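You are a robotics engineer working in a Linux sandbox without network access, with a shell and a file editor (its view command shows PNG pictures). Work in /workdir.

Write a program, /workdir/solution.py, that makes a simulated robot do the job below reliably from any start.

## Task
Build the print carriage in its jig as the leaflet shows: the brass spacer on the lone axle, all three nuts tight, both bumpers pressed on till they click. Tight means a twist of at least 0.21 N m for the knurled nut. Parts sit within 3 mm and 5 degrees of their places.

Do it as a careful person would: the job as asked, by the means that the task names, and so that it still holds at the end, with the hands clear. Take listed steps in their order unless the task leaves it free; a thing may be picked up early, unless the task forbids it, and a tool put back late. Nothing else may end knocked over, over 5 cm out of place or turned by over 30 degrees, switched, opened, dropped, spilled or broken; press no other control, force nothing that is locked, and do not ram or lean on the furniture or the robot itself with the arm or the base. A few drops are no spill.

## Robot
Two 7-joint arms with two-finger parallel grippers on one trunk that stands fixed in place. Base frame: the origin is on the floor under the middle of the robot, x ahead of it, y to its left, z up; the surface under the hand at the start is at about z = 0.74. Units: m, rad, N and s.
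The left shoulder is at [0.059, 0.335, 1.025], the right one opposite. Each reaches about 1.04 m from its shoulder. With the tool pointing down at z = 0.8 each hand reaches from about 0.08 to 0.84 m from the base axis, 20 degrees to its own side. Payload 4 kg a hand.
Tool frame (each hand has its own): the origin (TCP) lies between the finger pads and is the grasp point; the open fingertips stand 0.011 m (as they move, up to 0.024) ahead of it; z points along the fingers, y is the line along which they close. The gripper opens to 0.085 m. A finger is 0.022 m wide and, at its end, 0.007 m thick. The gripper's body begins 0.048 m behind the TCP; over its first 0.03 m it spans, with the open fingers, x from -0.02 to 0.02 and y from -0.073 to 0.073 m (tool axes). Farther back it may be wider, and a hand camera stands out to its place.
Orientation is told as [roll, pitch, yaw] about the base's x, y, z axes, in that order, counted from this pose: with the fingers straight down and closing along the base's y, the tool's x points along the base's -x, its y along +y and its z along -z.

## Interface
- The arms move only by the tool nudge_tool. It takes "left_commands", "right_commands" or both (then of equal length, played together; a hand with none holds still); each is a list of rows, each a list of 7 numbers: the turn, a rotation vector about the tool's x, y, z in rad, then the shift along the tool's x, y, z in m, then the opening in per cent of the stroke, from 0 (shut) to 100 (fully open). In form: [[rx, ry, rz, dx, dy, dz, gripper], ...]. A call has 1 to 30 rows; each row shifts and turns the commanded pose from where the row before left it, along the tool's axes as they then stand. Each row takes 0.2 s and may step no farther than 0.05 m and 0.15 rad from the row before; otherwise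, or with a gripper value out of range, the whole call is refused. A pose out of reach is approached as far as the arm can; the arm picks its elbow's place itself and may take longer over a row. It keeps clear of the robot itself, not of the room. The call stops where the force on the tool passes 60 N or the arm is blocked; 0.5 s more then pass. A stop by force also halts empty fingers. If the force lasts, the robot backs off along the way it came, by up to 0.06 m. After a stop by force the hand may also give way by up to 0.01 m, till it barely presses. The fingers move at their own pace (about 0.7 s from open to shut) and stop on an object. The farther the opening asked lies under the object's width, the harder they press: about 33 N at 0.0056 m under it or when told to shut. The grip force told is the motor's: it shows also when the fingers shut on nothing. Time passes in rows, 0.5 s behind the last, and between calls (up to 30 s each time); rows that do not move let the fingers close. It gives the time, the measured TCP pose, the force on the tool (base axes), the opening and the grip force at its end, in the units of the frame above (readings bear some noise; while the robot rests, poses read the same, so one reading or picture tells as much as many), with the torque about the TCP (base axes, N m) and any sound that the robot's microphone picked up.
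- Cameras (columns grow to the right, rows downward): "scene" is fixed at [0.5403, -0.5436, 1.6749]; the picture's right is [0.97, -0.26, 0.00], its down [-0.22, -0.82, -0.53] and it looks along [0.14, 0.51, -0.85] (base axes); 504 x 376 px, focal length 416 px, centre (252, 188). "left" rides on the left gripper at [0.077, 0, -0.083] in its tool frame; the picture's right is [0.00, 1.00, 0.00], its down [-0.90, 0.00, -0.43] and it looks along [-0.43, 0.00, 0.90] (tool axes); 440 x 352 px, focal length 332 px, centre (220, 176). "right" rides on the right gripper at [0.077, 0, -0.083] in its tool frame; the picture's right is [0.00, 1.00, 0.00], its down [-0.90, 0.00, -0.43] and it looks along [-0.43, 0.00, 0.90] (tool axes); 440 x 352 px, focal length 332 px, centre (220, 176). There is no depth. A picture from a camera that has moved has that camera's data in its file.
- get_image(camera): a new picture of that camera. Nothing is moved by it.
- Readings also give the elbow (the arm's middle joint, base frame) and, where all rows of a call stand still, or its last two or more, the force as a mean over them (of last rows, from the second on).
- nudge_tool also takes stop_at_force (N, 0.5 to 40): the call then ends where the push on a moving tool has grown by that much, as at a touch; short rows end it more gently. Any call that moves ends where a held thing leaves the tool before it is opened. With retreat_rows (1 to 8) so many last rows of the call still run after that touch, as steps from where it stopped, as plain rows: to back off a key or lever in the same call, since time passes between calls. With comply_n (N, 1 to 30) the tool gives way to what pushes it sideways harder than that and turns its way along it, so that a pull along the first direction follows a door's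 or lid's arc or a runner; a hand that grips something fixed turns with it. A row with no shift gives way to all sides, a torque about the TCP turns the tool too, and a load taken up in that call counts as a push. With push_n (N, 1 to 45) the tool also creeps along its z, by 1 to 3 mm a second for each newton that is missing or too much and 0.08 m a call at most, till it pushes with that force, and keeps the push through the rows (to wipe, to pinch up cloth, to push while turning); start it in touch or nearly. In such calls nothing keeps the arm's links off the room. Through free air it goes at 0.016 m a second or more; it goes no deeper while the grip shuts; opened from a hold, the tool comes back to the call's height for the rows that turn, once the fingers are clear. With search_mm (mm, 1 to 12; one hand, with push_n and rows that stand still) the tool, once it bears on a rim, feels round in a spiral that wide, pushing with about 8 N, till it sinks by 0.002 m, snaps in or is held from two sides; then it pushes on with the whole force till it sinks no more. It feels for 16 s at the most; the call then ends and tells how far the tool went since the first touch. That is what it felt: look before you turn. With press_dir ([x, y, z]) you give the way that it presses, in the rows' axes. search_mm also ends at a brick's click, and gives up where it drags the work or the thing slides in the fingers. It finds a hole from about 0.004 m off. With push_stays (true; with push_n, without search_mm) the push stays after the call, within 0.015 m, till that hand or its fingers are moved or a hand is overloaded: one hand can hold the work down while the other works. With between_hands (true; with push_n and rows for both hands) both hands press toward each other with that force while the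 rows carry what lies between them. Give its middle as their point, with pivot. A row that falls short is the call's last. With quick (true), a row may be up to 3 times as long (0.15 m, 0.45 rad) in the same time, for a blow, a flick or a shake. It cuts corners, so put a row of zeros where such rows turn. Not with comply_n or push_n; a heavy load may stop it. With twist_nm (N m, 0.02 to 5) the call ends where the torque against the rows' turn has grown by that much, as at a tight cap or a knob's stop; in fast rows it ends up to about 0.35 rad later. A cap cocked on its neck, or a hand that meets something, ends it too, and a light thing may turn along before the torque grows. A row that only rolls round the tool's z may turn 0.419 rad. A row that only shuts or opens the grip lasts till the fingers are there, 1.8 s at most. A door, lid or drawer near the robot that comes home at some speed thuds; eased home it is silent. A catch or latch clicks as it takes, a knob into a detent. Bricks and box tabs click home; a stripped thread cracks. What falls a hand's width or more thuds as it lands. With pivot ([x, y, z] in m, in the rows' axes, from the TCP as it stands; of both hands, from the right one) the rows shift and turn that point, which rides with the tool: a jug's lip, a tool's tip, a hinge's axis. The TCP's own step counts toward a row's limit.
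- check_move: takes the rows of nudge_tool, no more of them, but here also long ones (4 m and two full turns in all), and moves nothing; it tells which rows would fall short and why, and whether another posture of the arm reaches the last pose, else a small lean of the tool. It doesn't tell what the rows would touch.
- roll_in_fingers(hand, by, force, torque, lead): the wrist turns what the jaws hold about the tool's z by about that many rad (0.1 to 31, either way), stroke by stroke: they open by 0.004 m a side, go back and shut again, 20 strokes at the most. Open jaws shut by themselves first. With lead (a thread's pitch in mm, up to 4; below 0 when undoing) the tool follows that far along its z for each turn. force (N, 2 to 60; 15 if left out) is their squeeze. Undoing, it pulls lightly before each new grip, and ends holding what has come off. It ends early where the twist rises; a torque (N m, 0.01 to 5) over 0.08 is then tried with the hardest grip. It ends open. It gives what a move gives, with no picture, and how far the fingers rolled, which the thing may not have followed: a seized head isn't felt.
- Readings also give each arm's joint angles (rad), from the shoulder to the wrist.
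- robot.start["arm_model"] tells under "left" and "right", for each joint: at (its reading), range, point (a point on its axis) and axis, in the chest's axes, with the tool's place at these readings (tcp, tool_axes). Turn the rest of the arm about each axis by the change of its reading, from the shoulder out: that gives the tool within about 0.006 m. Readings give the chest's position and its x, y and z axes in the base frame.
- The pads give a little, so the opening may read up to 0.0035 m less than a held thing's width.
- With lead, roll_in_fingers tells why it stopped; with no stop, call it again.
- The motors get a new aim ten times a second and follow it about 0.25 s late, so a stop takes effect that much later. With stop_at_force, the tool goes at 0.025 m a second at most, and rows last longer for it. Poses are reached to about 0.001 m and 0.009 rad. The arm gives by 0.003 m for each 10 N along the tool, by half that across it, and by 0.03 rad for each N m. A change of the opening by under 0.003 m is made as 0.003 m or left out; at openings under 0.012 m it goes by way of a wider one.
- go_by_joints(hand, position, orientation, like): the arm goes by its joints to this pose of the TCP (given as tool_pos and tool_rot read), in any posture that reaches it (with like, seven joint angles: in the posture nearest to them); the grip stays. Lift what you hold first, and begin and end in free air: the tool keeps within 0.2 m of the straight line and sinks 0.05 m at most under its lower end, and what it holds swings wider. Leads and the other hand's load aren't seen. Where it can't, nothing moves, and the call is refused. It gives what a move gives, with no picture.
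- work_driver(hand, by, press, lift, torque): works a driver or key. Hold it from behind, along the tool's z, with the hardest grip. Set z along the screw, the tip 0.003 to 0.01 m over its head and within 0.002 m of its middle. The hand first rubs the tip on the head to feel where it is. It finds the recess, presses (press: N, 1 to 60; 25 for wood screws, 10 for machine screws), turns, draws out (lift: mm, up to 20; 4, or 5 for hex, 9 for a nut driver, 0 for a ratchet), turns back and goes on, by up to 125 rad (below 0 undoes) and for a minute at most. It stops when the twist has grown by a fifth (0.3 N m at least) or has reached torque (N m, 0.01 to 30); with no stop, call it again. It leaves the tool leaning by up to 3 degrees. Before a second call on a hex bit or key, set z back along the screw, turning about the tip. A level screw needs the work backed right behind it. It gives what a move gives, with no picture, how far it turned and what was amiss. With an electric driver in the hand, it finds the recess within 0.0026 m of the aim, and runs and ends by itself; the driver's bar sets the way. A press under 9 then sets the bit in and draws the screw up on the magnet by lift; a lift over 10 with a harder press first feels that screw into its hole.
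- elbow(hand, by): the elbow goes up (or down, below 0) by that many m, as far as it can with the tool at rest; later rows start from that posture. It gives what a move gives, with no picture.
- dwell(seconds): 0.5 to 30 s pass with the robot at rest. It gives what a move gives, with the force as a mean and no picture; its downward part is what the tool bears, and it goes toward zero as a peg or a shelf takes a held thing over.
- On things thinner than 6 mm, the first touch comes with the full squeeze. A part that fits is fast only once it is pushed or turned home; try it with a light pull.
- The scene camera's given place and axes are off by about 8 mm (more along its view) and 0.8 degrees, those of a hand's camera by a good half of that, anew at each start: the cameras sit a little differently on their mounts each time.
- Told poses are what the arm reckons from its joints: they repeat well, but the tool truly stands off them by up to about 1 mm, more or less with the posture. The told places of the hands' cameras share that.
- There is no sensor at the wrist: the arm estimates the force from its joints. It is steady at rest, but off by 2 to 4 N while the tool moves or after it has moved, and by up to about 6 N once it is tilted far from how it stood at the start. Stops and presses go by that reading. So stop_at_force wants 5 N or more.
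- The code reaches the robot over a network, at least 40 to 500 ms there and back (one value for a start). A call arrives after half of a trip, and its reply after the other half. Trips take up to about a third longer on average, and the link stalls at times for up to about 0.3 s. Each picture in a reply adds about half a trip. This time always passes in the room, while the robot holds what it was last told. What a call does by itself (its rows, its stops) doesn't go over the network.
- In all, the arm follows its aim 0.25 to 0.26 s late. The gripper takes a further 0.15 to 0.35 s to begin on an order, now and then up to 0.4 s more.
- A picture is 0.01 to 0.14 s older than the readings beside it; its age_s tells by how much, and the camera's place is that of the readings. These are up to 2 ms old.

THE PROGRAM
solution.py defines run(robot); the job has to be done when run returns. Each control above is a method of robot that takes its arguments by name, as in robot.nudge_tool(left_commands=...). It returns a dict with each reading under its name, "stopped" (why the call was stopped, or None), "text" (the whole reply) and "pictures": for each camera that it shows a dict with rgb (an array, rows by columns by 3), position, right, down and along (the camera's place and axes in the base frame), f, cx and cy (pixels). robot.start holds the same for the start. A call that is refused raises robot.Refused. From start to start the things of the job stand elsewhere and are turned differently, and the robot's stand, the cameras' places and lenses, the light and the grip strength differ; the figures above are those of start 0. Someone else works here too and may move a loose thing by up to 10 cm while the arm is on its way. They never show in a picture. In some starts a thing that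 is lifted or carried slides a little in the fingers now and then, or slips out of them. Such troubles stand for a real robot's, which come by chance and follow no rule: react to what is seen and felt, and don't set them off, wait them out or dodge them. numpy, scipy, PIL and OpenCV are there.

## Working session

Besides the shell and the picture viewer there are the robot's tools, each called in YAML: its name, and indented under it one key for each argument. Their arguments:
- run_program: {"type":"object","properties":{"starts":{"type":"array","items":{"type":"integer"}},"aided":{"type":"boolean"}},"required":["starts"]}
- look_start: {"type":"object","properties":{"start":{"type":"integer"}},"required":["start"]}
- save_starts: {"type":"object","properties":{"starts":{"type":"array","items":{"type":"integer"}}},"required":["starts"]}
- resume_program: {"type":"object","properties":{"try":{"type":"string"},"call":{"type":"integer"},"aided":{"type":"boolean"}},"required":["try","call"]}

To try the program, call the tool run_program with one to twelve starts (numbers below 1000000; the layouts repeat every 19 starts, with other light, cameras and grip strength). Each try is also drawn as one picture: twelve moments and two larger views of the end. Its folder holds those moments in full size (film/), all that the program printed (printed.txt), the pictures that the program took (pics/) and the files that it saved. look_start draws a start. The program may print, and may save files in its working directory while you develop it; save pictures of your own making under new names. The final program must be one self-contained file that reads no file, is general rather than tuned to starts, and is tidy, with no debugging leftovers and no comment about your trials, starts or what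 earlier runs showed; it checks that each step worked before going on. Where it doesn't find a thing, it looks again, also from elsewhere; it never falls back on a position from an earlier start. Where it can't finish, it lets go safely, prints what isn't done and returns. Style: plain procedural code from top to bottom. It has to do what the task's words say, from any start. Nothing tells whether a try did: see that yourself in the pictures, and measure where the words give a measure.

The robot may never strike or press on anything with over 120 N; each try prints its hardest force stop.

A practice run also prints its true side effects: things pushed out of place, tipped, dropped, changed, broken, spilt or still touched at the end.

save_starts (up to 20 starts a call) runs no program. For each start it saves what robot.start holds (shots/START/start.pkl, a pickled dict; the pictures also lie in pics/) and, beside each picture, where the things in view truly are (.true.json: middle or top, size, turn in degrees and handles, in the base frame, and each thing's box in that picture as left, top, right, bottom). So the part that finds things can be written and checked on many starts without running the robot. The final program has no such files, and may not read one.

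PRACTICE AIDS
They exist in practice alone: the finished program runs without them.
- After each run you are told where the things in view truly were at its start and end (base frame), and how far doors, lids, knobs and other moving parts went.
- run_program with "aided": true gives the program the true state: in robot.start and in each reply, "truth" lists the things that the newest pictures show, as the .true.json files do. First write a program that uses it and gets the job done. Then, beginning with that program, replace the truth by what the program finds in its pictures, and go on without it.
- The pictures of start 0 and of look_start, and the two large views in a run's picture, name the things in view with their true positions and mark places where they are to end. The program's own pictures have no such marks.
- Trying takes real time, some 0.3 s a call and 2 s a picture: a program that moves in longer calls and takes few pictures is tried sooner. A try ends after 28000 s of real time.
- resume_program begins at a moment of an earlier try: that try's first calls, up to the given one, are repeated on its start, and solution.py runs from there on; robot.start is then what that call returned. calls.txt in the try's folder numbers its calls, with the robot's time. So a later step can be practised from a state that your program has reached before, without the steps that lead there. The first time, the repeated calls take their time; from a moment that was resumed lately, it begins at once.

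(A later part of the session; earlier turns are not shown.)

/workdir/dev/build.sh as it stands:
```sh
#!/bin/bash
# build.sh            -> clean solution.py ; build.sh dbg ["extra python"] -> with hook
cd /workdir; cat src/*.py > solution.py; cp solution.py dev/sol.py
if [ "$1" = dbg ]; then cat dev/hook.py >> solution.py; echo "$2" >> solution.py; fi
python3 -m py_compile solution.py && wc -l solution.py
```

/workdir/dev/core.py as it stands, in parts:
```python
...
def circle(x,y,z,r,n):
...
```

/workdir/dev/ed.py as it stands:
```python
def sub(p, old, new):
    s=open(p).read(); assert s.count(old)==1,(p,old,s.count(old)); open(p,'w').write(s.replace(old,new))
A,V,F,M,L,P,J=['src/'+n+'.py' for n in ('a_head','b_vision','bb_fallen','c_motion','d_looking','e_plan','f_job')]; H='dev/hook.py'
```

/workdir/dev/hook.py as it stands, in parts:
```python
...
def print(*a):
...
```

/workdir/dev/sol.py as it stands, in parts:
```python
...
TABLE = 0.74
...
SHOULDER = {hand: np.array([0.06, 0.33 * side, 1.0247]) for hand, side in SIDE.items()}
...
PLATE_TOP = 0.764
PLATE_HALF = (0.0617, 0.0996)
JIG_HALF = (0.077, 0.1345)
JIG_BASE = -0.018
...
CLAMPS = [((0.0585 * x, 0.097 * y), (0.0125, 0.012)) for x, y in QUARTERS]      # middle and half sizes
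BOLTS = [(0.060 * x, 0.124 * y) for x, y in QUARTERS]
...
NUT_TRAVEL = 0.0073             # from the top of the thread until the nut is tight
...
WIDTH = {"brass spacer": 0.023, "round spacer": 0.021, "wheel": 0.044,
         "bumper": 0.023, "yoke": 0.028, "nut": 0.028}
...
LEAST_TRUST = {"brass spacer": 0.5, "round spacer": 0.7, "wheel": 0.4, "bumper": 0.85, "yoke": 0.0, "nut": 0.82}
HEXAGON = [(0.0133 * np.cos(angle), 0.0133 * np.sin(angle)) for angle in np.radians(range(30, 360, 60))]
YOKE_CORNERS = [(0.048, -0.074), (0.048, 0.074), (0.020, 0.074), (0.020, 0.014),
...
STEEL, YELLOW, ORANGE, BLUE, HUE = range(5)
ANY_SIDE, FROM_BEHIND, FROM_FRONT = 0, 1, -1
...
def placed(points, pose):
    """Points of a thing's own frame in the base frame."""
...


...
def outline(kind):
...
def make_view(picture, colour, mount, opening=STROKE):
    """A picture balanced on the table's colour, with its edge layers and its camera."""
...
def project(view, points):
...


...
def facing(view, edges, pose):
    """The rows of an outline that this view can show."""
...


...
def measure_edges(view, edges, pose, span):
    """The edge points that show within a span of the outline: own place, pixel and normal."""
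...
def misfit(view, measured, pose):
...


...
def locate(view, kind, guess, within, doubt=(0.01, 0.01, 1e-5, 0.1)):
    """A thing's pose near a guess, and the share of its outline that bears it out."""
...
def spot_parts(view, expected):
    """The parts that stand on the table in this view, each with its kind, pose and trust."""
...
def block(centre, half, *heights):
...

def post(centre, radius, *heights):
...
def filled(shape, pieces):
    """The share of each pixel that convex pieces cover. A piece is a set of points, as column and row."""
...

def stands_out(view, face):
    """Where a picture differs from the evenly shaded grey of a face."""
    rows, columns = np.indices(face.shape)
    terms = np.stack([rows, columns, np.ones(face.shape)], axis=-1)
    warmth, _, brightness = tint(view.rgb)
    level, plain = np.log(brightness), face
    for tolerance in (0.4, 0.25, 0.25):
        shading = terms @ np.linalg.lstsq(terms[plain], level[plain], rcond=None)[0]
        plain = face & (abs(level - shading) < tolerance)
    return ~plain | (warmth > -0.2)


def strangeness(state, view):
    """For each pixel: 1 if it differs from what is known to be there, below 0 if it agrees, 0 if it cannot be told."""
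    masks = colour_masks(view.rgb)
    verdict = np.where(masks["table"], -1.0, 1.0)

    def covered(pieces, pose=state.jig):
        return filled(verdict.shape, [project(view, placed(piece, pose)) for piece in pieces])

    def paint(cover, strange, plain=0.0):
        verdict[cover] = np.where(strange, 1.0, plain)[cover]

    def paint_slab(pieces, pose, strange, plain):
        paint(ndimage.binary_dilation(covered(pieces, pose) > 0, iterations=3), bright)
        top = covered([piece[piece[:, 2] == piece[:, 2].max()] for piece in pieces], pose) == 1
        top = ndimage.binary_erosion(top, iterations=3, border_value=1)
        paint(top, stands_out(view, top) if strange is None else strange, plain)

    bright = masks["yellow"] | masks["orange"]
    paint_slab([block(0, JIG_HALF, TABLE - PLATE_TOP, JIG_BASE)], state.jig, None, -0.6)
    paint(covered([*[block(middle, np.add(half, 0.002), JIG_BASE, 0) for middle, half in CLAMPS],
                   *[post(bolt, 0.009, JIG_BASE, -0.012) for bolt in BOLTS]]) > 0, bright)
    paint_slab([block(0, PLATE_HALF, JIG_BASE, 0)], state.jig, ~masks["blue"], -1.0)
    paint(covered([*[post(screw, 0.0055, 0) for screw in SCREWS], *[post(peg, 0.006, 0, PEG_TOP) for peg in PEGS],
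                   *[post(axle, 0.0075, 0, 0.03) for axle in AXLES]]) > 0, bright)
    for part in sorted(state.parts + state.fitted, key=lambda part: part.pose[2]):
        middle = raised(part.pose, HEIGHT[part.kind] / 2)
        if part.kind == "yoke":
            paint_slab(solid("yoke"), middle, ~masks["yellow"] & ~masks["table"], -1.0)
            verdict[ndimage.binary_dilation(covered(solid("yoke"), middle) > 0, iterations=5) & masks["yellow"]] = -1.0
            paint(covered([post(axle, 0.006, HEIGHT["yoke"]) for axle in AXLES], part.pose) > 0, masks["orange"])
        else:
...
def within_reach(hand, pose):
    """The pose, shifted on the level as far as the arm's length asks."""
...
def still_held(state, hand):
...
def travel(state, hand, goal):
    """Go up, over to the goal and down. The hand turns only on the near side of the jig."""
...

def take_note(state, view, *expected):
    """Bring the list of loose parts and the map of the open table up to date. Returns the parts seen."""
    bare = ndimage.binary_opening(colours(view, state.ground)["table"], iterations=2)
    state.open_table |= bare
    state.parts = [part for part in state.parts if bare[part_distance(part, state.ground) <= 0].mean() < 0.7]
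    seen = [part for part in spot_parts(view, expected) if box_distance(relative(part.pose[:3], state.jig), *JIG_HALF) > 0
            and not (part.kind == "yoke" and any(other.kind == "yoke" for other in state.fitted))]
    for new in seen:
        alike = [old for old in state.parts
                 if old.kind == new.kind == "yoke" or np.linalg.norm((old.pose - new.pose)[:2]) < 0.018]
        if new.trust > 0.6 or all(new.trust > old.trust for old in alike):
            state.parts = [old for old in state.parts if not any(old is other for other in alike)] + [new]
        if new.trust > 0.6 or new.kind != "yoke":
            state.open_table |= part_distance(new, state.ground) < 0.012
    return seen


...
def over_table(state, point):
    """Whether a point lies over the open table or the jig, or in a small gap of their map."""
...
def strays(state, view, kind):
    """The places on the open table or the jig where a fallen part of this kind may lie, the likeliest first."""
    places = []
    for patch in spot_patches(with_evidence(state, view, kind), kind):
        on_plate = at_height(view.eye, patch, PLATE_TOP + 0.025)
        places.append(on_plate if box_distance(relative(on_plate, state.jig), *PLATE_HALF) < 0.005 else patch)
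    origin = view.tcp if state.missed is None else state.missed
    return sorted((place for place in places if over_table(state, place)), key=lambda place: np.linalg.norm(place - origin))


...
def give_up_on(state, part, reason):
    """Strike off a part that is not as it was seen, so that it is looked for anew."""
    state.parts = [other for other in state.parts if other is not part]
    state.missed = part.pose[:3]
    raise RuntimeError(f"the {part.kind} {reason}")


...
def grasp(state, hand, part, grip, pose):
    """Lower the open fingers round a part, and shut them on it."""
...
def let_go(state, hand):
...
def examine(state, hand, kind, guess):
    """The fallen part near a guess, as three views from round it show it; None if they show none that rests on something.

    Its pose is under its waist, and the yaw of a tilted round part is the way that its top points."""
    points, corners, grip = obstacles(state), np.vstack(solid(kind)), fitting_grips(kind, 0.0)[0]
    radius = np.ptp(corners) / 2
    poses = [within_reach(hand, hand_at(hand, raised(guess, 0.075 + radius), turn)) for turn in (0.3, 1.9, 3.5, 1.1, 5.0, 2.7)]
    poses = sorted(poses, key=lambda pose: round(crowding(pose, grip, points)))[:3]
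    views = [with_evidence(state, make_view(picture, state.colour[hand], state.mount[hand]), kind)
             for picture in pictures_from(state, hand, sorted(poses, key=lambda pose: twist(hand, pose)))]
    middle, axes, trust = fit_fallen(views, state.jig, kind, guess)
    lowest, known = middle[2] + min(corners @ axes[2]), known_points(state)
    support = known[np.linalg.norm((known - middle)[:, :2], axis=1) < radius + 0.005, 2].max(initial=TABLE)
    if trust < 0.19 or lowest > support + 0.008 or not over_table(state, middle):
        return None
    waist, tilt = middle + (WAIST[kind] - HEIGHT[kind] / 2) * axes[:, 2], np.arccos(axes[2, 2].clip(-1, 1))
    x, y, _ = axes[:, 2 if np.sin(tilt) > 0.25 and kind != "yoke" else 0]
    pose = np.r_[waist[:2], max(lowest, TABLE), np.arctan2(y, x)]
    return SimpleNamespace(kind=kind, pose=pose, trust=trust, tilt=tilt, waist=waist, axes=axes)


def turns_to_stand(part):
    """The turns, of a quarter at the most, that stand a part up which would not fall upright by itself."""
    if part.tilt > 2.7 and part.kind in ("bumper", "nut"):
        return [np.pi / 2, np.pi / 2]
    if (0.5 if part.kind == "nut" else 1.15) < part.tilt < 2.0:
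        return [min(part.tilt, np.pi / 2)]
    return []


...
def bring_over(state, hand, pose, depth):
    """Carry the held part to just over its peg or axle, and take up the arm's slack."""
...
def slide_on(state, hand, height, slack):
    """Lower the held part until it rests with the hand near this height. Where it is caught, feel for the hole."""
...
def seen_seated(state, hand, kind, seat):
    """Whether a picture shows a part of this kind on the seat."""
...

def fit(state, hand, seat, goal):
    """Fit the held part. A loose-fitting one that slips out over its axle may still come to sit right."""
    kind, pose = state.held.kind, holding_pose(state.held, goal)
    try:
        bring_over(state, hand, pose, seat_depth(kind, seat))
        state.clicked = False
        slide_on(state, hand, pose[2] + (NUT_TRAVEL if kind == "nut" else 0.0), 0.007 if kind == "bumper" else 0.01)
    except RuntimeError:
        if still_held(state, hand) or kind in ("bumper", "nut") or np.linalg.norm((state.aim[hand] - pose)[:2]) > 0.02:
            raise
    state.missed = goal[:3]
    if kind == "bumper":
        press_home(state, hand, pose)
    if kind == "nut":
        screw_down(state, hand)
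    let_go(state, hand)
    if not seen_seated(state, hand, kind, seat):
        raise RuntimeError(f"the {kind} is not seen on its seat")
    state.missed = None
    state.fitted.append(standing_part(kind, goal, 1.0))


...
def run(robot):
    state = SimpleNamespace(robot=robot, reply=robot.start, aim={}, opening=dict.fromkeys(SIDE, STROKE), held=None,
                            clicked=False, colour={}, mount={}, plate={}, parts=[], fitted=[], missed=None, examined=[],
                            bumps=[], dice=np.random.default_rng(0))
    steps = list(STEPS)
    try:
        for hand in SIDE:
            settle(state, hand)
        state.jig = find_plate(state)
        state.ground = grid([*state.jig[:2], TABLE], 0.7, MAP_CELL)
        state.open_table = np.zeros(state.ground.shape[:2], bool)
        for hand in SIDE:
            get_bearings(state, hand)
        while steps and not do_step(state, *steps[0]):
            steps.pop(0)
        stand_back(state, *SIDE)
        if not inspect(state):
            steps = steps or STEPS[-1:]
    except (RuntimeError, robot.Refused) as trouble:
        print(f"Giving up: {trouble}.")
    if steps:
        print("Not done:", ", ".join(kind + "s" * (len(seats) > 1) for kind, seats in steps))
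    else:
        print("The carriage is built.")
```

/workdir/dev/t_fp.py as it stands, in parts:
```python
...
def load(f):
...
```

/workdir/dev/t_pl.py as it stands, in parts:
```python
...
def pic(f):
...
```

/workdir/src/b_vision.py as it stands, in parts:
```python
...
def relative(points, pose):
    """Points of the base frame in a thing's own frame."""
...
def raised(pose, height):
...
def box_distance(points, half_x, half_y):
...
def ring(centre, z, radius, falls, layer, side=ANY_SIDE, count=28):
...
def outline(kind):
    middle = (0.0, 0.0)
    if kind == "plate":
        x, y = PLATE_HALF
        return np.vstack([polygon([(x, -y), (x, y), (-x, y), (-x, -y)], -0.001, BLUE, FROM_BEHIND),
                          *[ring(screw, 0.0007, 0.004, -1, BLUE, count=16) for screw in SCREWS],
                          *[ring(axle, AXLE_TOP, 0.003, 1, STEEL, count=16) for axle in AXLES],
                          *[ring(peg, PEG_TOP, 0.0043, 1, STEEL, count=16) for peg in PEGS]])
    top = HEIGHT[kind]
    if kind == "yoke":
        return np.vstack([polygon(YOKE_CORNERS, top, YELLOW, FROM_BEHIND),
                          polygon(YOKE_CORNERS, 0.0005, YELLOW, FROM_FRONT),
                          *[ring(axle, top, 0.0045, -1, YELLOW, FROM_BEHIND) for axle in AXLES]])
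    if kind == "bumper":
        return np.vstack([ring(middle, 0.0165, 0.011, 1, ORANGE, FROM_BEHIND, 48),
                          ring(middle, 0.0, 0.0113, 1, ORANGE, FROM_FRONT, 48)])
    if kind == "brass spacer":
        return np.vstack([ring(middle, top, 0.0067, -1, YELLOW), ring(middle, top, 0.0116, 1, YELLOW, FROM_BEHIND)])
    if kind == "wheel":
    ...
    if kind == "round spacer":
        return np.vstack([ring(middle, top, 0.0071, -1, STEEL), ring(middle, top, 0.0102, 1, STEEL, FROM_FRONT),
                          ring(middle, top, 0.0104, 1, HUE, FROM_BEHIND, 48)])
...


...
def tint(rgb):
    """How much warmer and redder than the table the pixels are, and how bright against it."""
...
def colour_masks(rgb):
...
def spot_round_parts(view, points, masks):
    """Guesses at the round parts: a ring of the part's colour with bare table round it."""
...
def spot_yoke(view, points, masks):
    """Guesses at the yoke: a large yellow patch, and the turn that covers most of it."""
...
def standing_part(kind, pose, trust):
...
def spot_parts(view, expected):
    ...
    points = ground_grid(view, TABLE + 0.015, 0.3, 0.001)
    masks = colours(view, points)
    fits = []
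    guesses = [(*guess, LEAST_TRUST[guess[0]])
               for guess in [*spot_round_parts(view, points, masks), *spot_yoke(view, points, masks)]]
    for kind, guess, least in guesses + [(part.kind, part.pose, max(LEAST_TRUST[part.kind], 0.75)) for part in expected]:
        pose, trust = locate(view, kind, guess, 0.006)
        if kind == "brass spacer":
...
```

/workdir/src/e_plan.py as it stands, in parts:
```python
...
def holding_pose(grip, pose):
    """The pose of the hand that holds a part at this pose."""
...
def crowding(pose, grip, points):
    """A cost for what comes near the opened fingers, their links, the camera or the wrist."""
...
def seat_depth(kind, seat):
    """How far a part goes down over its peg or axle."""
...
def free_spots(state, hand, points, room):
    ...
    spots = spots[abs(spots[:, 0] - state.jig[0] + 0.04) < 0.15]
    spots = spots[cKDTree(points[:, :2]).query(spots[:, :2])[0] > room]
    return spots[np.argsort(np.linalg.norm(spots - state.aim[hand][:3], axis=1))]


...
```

View /tmp/m2.png

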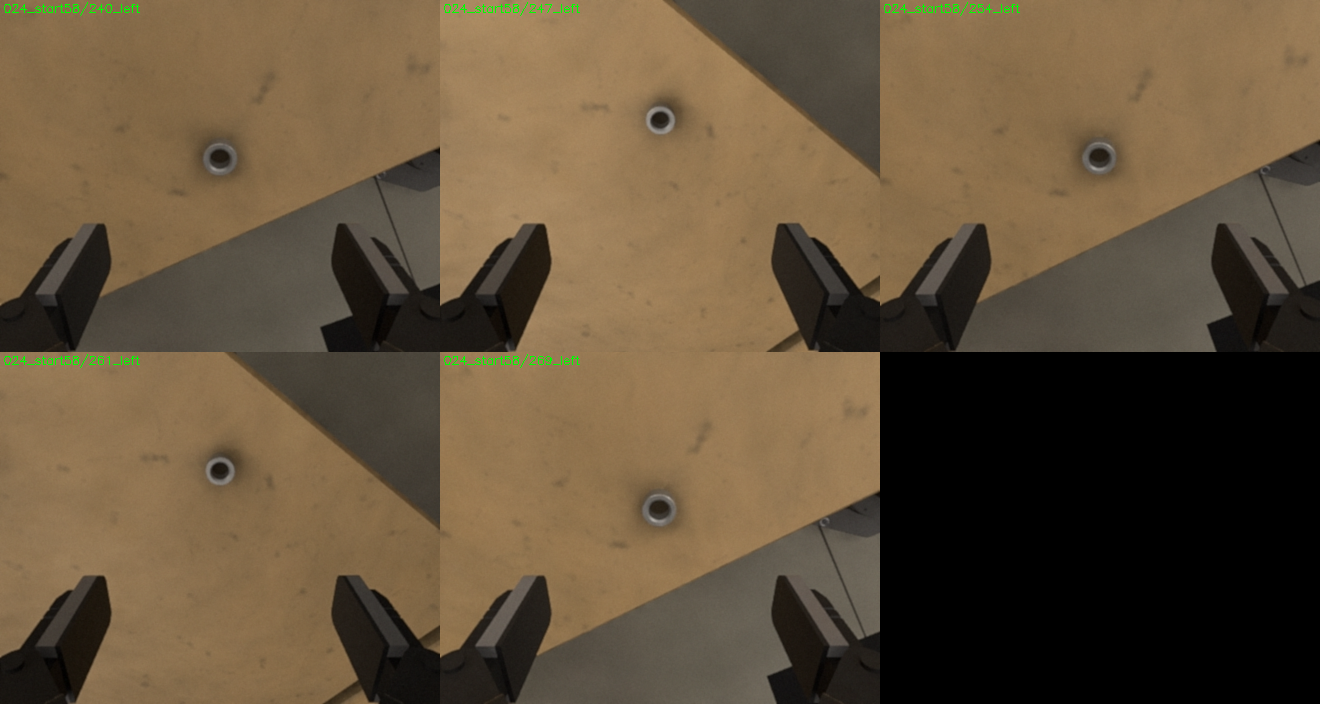

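View /tmp/m.png

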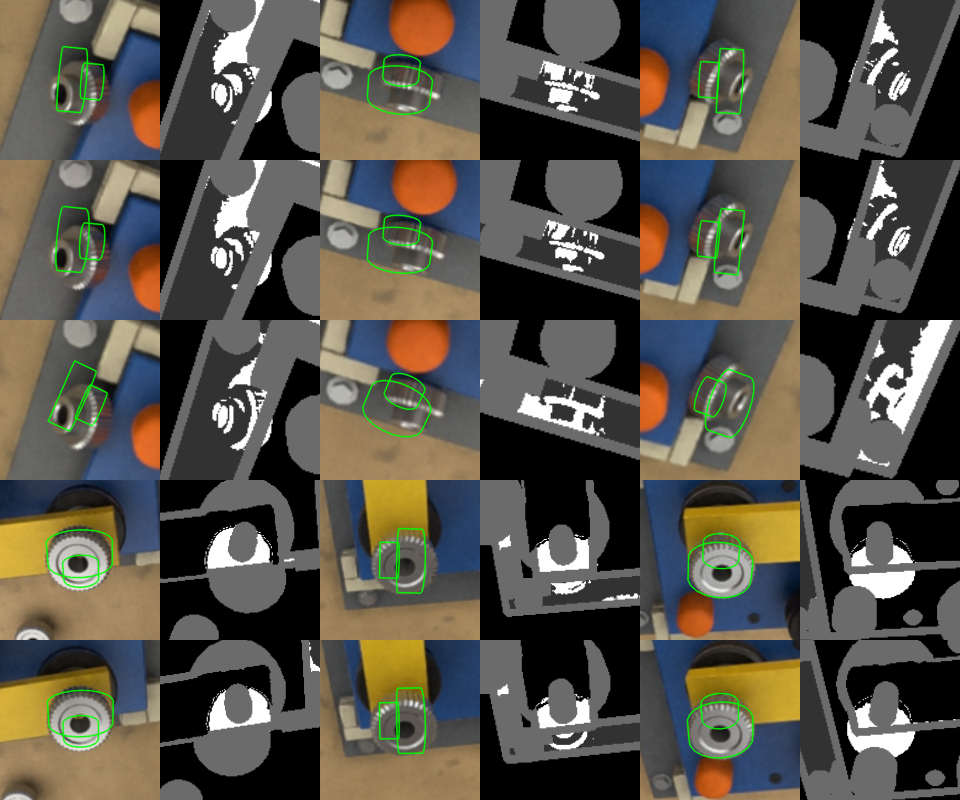

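```bash
cd /workdir; cat > dev/t_lo.py <<'E'
# t_lo.py run kind x y pic... : locate in saved pictures, with per-ring shares
import sys,pickle,glob; sys.path.insert(0,'dev')
from sol import *
from t_pl import pic
run,kind=sys.argv[1:3]; g=np.array([float(sys.argv[3]),float(sys.argv[4]),TABLE,0])
S=pickle.load(open(sorted(glob.glob(f'runs/{run}/state_*.pkl'))[0],'rb')); ims=[]
for n in sys.argv[5:]:
    hand=n.split('_')[1]; v=make_view(pic(f'runs/{run}/pics/{n}.png'),S['colour'][hand],S['mount'][hand])
    pose,tr=locate(v,kind,g,0.006); E=facing(v,outline(kind),pose); out=[]
    for r,z in sorted({(round(np.hypot(*e[:2]),4),round(e[2],4)) for e in E}):
        e=E[(abs(np.hypot(*E[:,:2].T)-r)<6e-5)&(abs(E[:,2]-z)<6e-5)]; m=measure_edges(v,e,pose,0.0015); f=misfit(v,m,pose)
        out.append(f"r{r*1000:.1f}: {len(e)} found {len(f)} ok {np.sum(abs(f)<1)} med {np.median(f):.1f}")
    print(n,pose.round(4),f"{tr:.2f}",out,[(p.kind,round(p.trust,2)) for p in spot_parts(v,[])])
    p=project(v,pose[:3]+[0,0,.01]); M=np.array([[.2,0,p[0]-30],[0,.2,p[1]-30]])
    im=cv2.warpAffine(np.clip(v.rgb[...,::-1],0,255).astype(np.uint8),M,(300,300),flags=cv2.WARP_INVERSE_MAP|cv2.INTER_LINEAR)
    for q in (project(v,placed(E[:,:3],pose))-p+30)*5: cv2.circle(im,tuple(q.astype(int).tolist()),1,(0,255,0),-1)
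    ims.append(im)
cv2.imwrite('/tmp/m.png',np.hstack(ims))
E
python3 dev/t_lo.py 024_start58 "round spacer" 0.4134 0.4516 240_left 247_left 254_left 269_left; grep -h "CONFIRM" runs/0{19,24}*/log.txt | sed -E 's/.*kind=([a-z ]+) pose.*trust=([0-9.]+).*/\1:\2/' | python3 -c "
import sys,collections,numpy as np
d=collections.defaultdict(list)
for l in sys.stdin:
    k,t=l.strip().split(':'); d[k].append(float(t))
for k,v in d.items(): print(k,len(v),np.sort(v)[:8].round(2))"
```

```text
240_left [0.4139 0.4515 0.74   0.0009] 0.69 ['r7.1: 28 found 28 ok 14 med -1.0', 'r10.2: 13 found 13 ok 6 med -1.0', 'r10.4: 26 found 26 ok 26 med -0.1'] []
247_left [ 0.4134  0.4516  0.74   -0.    ] 0.85 ['r7.1: 28 found 28 ok 18 med -0.5', 'r10.2: 13 found 13 ok 13 med -0.4', 'r10.4: 26 found 26 ok 26 med -0.1'] [('round spacer', np.float64(0.85))]
254_left [ 0.4136  0.4516  0.74   -0.3098] 0.68 ['r7.1: 28 found 28 ok 13 med -1.1', 'r10.2: 13 found 13 ok 6 med -1.0', 'r10.4: 26 found 26 ok 26 med 0.0'] []
269_left [0.4136 0.4514 0.74   0.1012] 0.67 ['r7.1: 28 found 28 ok 14 med -1.0', 'r10.2: 13 found 13 ok 6 med -1.1', 'r10.4: 26 found 26 ok 26 med -0.0'] []
brass spacer 24 [0.66 0.67 0.7  0.74 0.74 0.77 0.77 0.77]
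round spacer 43 [0.76 0.81 0.82 0.82 0.82 0.82 0.84 0.84]
wheel 114 [0.48 0.49 0.49 0.49 0.49 0.5  0.5  0.5 ]
bumper 38 [1. 1. 1. 1. 1. 1. 1. 1.]
yoke 20 [0.67 0.79 0.87 0.96 0.96 0.96 0.96 0.96]
nut 55 [0.96 0.96 1.   1.   1.   1.   1.   1.  ]
```

View /tmp/m.png

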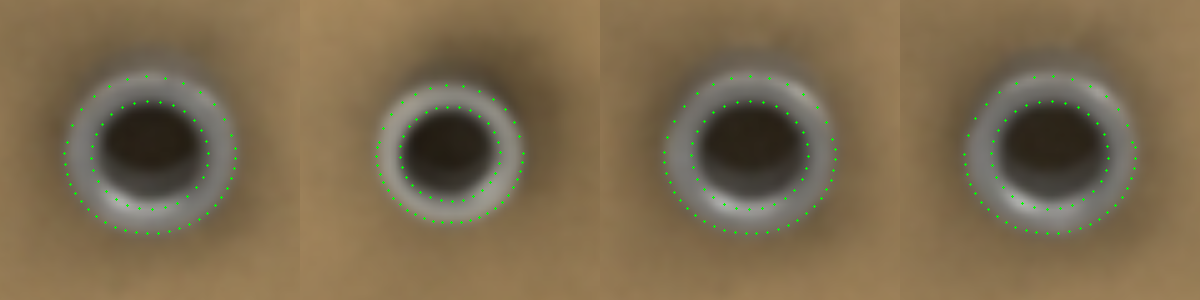

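```bash
cd /workdir; cat > /tmp/e4.py <<'E'
import sys; sys.path.insert(0,'dev')
from ed import *
sub(V,"ring(middle, top, 0.0071, -1, STEEL), ring(middle, top, 0.0102, 1, STEEL, FROM_FRONT)","ring(middle, top, 0.0069, -1, STEEL), ring(middle, top, 0.0102, 1, STEEL, FROM_FRONT)")
sub(V,'''    fits = []
    guesses = [(*guess, LEAST_TRUST[guess[0]])
               for guess in [*spot_round_parts(view, points, masks), *spot_yoke(view, points, masks)]]
    for kind, guess, least in guesses + [(part.kind, part.pose, max(LEAST_TRUST[part.kind], 0.75)) for part in expected]:
''','''    guesses = [(kind, guess, LEAST_TRUST[kind])
               for kind, guess in [*spot_round_parts(view, points, masks), *spot_yoke(view, points, masks)]]
    guesses += [(part.kind, part.pose, 0.83 if part.kind in ONE_WAY_UP else 0.6) for part in expected]
    fits = []
    for kind, guess, least in guesses:
''')
sub(A,"HEXAGON = [","ONE_WAY_UP = (\"bumper\", \"nut\")\nHEXAGON = [")
sub(J,'part.tilt > 2.7 and part.kind in ("bumper", "nut")','part.tilt > 2.7 and part.kind in ONE_WAY_UP')
sub(L,'''def take_note(state, view, *expected):''','''def plausible(state, part):
    """Whether a part can stand as it was seen: beside the jig, and not where taking it has failed twice."""
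    room = 0.0 if part.kind == "yoke" else WIDTH[part.kind] / 2 - 0.003
    return (box_distance(relative(part.pose[:3], state.jig), *JIG_HALF) > room
            and sum(np.linalg.norm((part.pose[:3] - place)[:2]) < 0.012 for place in state.failures) < 2
            and not (part.kind == "yoke" and any(other.kind == "yoke" for other in state.fitted)))


def take_note(state, view, *expected):''')
sub(L,'''    seen = [part for part in spot_parts(view, expected) if box_distance(relative(part.pose[:3], state.jig), *JIG_HALF) > 0
            and not (part.kind == "yoke" and any(other.kind == "yoke" for other in state.fitted))]
''','''    seen = [part for part in spot_parts(view, expected) if plausible(state, part)]
''')
sub(L,'''    return sorted((place for place in places if over_table(state, place)), key=lambda place: np.linalg.norm(place - origin))
''','''    places = [place for place in places if over_table(state, place)
              and min(np.linalg.norm((place - shoulder)[:2]) for shoulder in SHOULDER.values()) < 0.92]
    return sorted(places, key=lambda place: np.linalg.norm(place - origin))
''')
sub(J,'''    state.missed = part.pose[:3]
    raise RuntimeError(f"the {part.kind} {reason}")''','''    state.missed = part.pose[:3]
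    state.failures.append(state.missed)
    raise RuntimeError(f"the {part.kind} {reason}")''')
sub(J,"bumps=[], dice","bumps=[], failures=[], dice")
sub(P,'''    spots = spots[cKDTree(points[:, :2]).query(spots[:, :2])[0] > room]
''','''    spots = spots[cKDTree(np.vstack([points, *state.failures])[:, :2]).query(spots[:, :2])[0] > room]
''')
sub(J,'''    poses = sorted(poses, key=lambda pose: round(crowding(pose, grip, points)))[:3]
''','''    poses = sorted(poses, key=lambda pose: round(crowding(pose, grip, points)))[:3]
    if crowding(poses[-1], grip, points) > 8:
        return None
''')
sub(J,'''def fit(state, hand, seat, goal):
    """Fit the held part. A loose-fitting one that slips out over its axle may still come to sit right."""
    kind, pose = state.held.kind, holding_pose(state.held, goal)
    try:
        bring_over(state, hand, pose, seat_depth(kind, seat))
        state.clicked = False
        slide_on(state, hand, pose[2] + (NUT_TRAVEL if kind == "nut" else 0.0), 0.007 if kind == "bumper" else 0.01)
    except RuntimeError:
        if still_held(state, hand) or kind in ("bumper", "nut") or np.linalg.norm((state.aim[hand] - pose)[:2]) > 0.02:
            raise
''','''def take_nut_again(state, hand, grip, seat, goal):
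    """Take hold of a nut that has slipped onto the top of its thread."""
    let_go(state, hand)
    if not seen_seated(state, hand, "nut", raised(np.array(seat), NUT_TRAVEL)):
        raise RuntimeError("the nut has slipped out and is not on its axle")
    nut = standing_part("nut", raised(goal, NUT_TRAVEL), 1.0)
    state.opening[hand] = grip.span + 2 * grip.slack
    travel(state, hand, within_reach(hand, raised(holding_pose(grip, nut.pose), 0.02)))
    grasp(state, hand, nut, grip, holding_pose(grip, nut.pose))


def fit(state, hand, seat, goal):
    """Fit the held part. One that slips out over its axle may still come to sit right."""
    grip, kind, pose = state.held, state.held.kind, holding_pose(state.held, goal)
    try:
        bring_over(state, hand, pose, seat_depth(kind, seat))
        state.clicked = False
        slide_on(state, hand, pose[2] + (NUT_TRAVEL if kind == "nut" else 0.0), 0.007 if kind == "bumper" else 0.01)
    except RuntimeError:
        if still_held(state, hand) or kind == "bumper" or np.linalg.norm((state.aim[hand] - pose)[:2]) > 0.02:
            raise
        if kind == "nut":
            take_nut_again(state, hand, grip, seat, goal)
''')
sub(F,'''    """Where a picture differs from the evenly shaded grey of a face."""''','''    """Where a picture differs from the smooth, evenly shaded grey of a face."""''')
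sub(F,'''    return ~plain | (warmth > -0.2)
''','''    rough = ndimage.binary_closing(ndimage.gaussian_gradient_magnitude(level, 1.0) > 0.035, iterations=3)
    return ~plain | rough | (abs(warmth - np.median(warmth[face])) > 0.15) if face.any() else face
''')
E
python3 /tmp/e4.py; dev/build.sh; export OMP_NUM_THREADS=1; python3 dev/t_lo.py 024_start58 "round spacer" 0.4134 0.4516 240_left 247_left | cut -c1-250; python3 dev/t_fp.py runs/024_start59/fallen_1{3,4,7}.pkl runs/018_start56/fallen_2.pkl runs/018_start49/fallen_2.pkl
```

```text
1534 solution.py
240_left [4.140e-01 4.515e-01 7.400e-01 1.000e-04] 0.76 ['r6.9: 28 found 28 ok 16 med -0.7', 'r10.2: 13 found 13 ok 9 med -1.0', 'r10.4: 26 found 26 ok 26 med -0.2'] [('round spacer', np.float64(0.76))]
247_left [ 4.134e-01  4.515e-01  7.400e-01 -1.000e-04] 0.93 ['r6.9: 28 found 28 ok 23 med -0.2', 'r10.2: 13 found 13 ok 13 med -0.3', 'r10.4: 26 found 26 ok 26 med -0.2'] [('round spacer', np.float64(0.93))]
024:59:13   nut    [-29, -110, -5] tilt 89 trust 0.46 [([-1, 2, -4], 125)]
024:59:14   nut    [-29, -111, -5] tilt 89 trust 0.45 [([-1, 1, -4], 125)]
024:59:17   nut    [-29, -115, -1] tilt 90 trust 0.49 [([-1, -3, 0], 125)]
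018:56:2    round  [28, 115, -7] tilt 129 trust 0.50 [([-1, 4, 5], 0)]
018:49:2    bumper [-25, -125, -9] tilt 179 trust 0.86 [([0, 1, -1], 180)]
```

View /tmp/m.png

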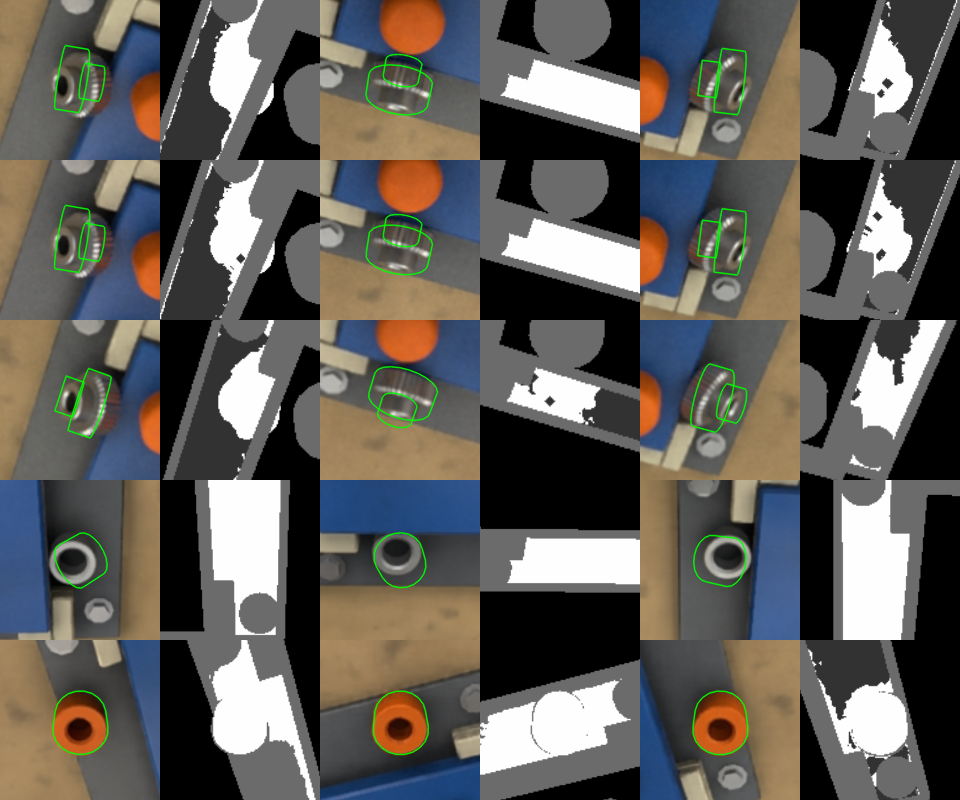

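```bash
cd /workdir; cat > /tmp/e5.py <<'E'
import sys; sys.path.insert(0,'dev')
from ed import *
old=open(F).read(); a=old.index("def stands_out("); b=old.index("    paint(covered([*[post(screw")
new='''def stands_out(view, face):
    """Where a picture differs from the smooth, evenly shaded grey of a face."""
    if not face.any():
        return face
    terms = np.dstack([*np.indices(face.shape), np.ones(face.shape)])
    warmth, _, brightness = tint(view.rgb)
    level, plain = np.log(brightness), face
    for tolerance in (0.4, 0.25, 0.25):
        even = abs(level - terms @ np.linalg.lstsq(terms[plain], level[plain], rcond=None)[0]) < tolerance
        plain = face & even
    rough = face & (ndimage.gaussian_gradient_magnitude(level, 1.0) > 0.035)
    return ~even | ndimage.binary_closing(rough, iterations=3) | (abs(warmth - np.median(warmth[face])) > 0.15)


def strangeness(state, view):
    """For each pixel: 1 if it differs from what is known to be there, below 0 if it agrees, 0 if it cannot be told."""
    masks = colour_masks(view.rgb)
    verdict, bright = np.where(masks["table"], -1.0, 1.0), masks["yellow"] | masks["orange"]

    def covered(pieces, pose=state.jig):
        return filled(verdict.shape, [project(view, placed(piece, pose)) for piece in pieces])

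    def top_face(pieces, pose=state.jig):
        top = covered([piece[piece[:, 2] == piece[:, 2].max()] for piece in pieces], pose) == 1
        return ndimage.binary_erosion(top, iterations=3, border_value=1)

    def paint(cover, strange, plain=0.0):
        verdict[cover] = np.where(strange, 1.0, plain)[cover]

    def paint_slab(pieces, pose, strange, plain):
        paint(ndimage.binary_dilation(covered(pieces, pose) > 0, iterations=3), bright)
        paint(top_face(pieces, pose), strange, plain)

    base, plate = block(0, JIG_HALF, TABLE - PLATE_TOP, JIG_BASE), block(0, PLATE_HALF, JIG_BASE, 0)
    fittings = [*[block(middle, np.add(half, 0.002), JIG_BASE, 0) for middle, half in CLAMPS],
                *[post(bolt, 0.009, JIG_BASE, -0.012) for bolt in BOLTS]]
    rim = top_face([base]) & ~ndimage.binary_dilation(covered([plate, *fittings]) > 0, iterations=3)
    paint_slab([base], state.jig, stands_out(view, rim), -0.6)
    paint(covered(fittings) > 0, bright)
    paint_slab([plate], state.jig, ~masks["blue"], -1.0)
'''
open(F,'w').write(old[:a]+new+old[b:])
E
python3 /tmp/e5.py; dev/build.sh; export OMP_NUM_THREADS=1; python3 dev/t_fp.py runs/024_start59/fallen_1{3,4,7}.pkl runs/018_start56/fallen_2.pkl runs/018_start49/fallen_2.pkl
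```

```text
1539 solution.py
024:59:13   nut    [-28, -110, -5] tilt 80 trust 0.45 [([0, 2, -4], 125)]
024:59:14   nut    [-29, -110, -5] tilt 90 trust 0.42 [([-1, 2, -4], 125)]
024:59:17   nut    [-28, -110, -5] tilt 89 trust 0.46 [([0, 2, -4], 125)]
018:56:2    round  [29, 113, -12] tilt 0 trust 0.65 [([0, 1, 0], 0)]
018:49:2    bumper [-25, -125, -9] tilt 180 trust 1.03 [([0, 1, -1], 180)]
```

View /tmp/m.png

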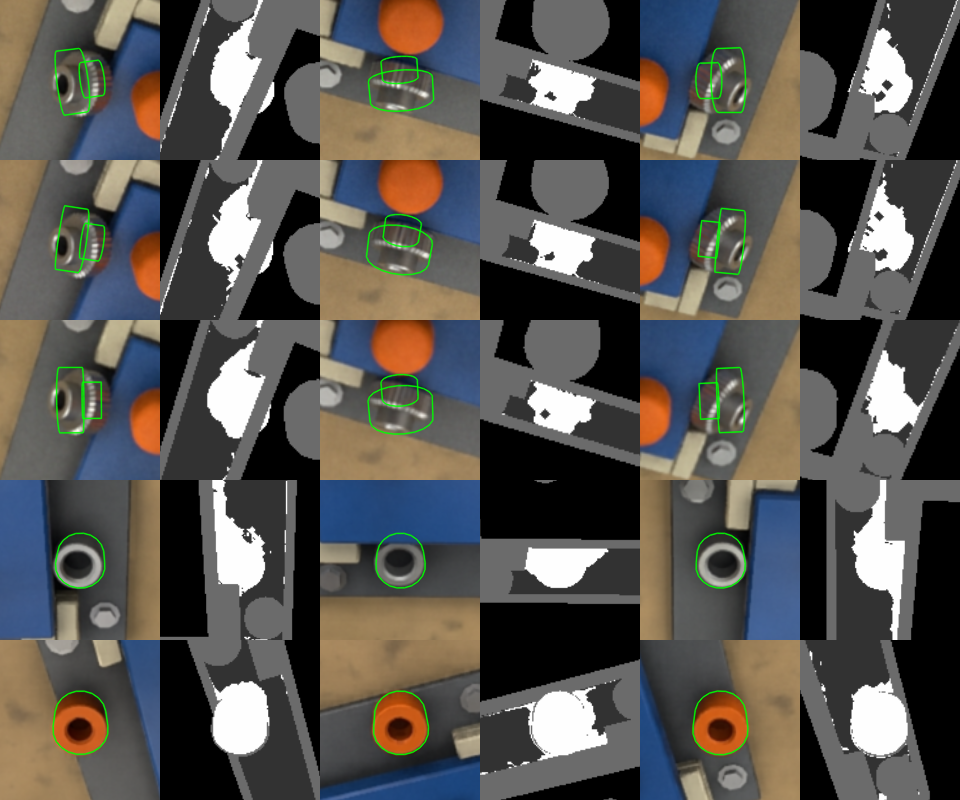

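```bash
cd /workdir && wc -l src/*.py && cat dev/build.sh
```

```text
   96 src/a_head.py
  363 src/b_vision.py
  187 src/bb_fallen.py
  177 src/c_motion.py
  124 src/d_looking.py
  200 src/e_plan.py
  392 src/f_job.py
 1539 total
#!/bin/bash
# build.sh            -> clean solution.py ; build.sh dbg ["extra python"] -> with hook
cd /workdir; cat src/*.py > solution.py; cp solution.py dev/sol.py
if [ "$1" = dbg ]; then cat dev/hook.py >> solution.py; echo "$2" >> solution.py; fi
python3 -m py_compile solution.py && wc -l solution.py
```

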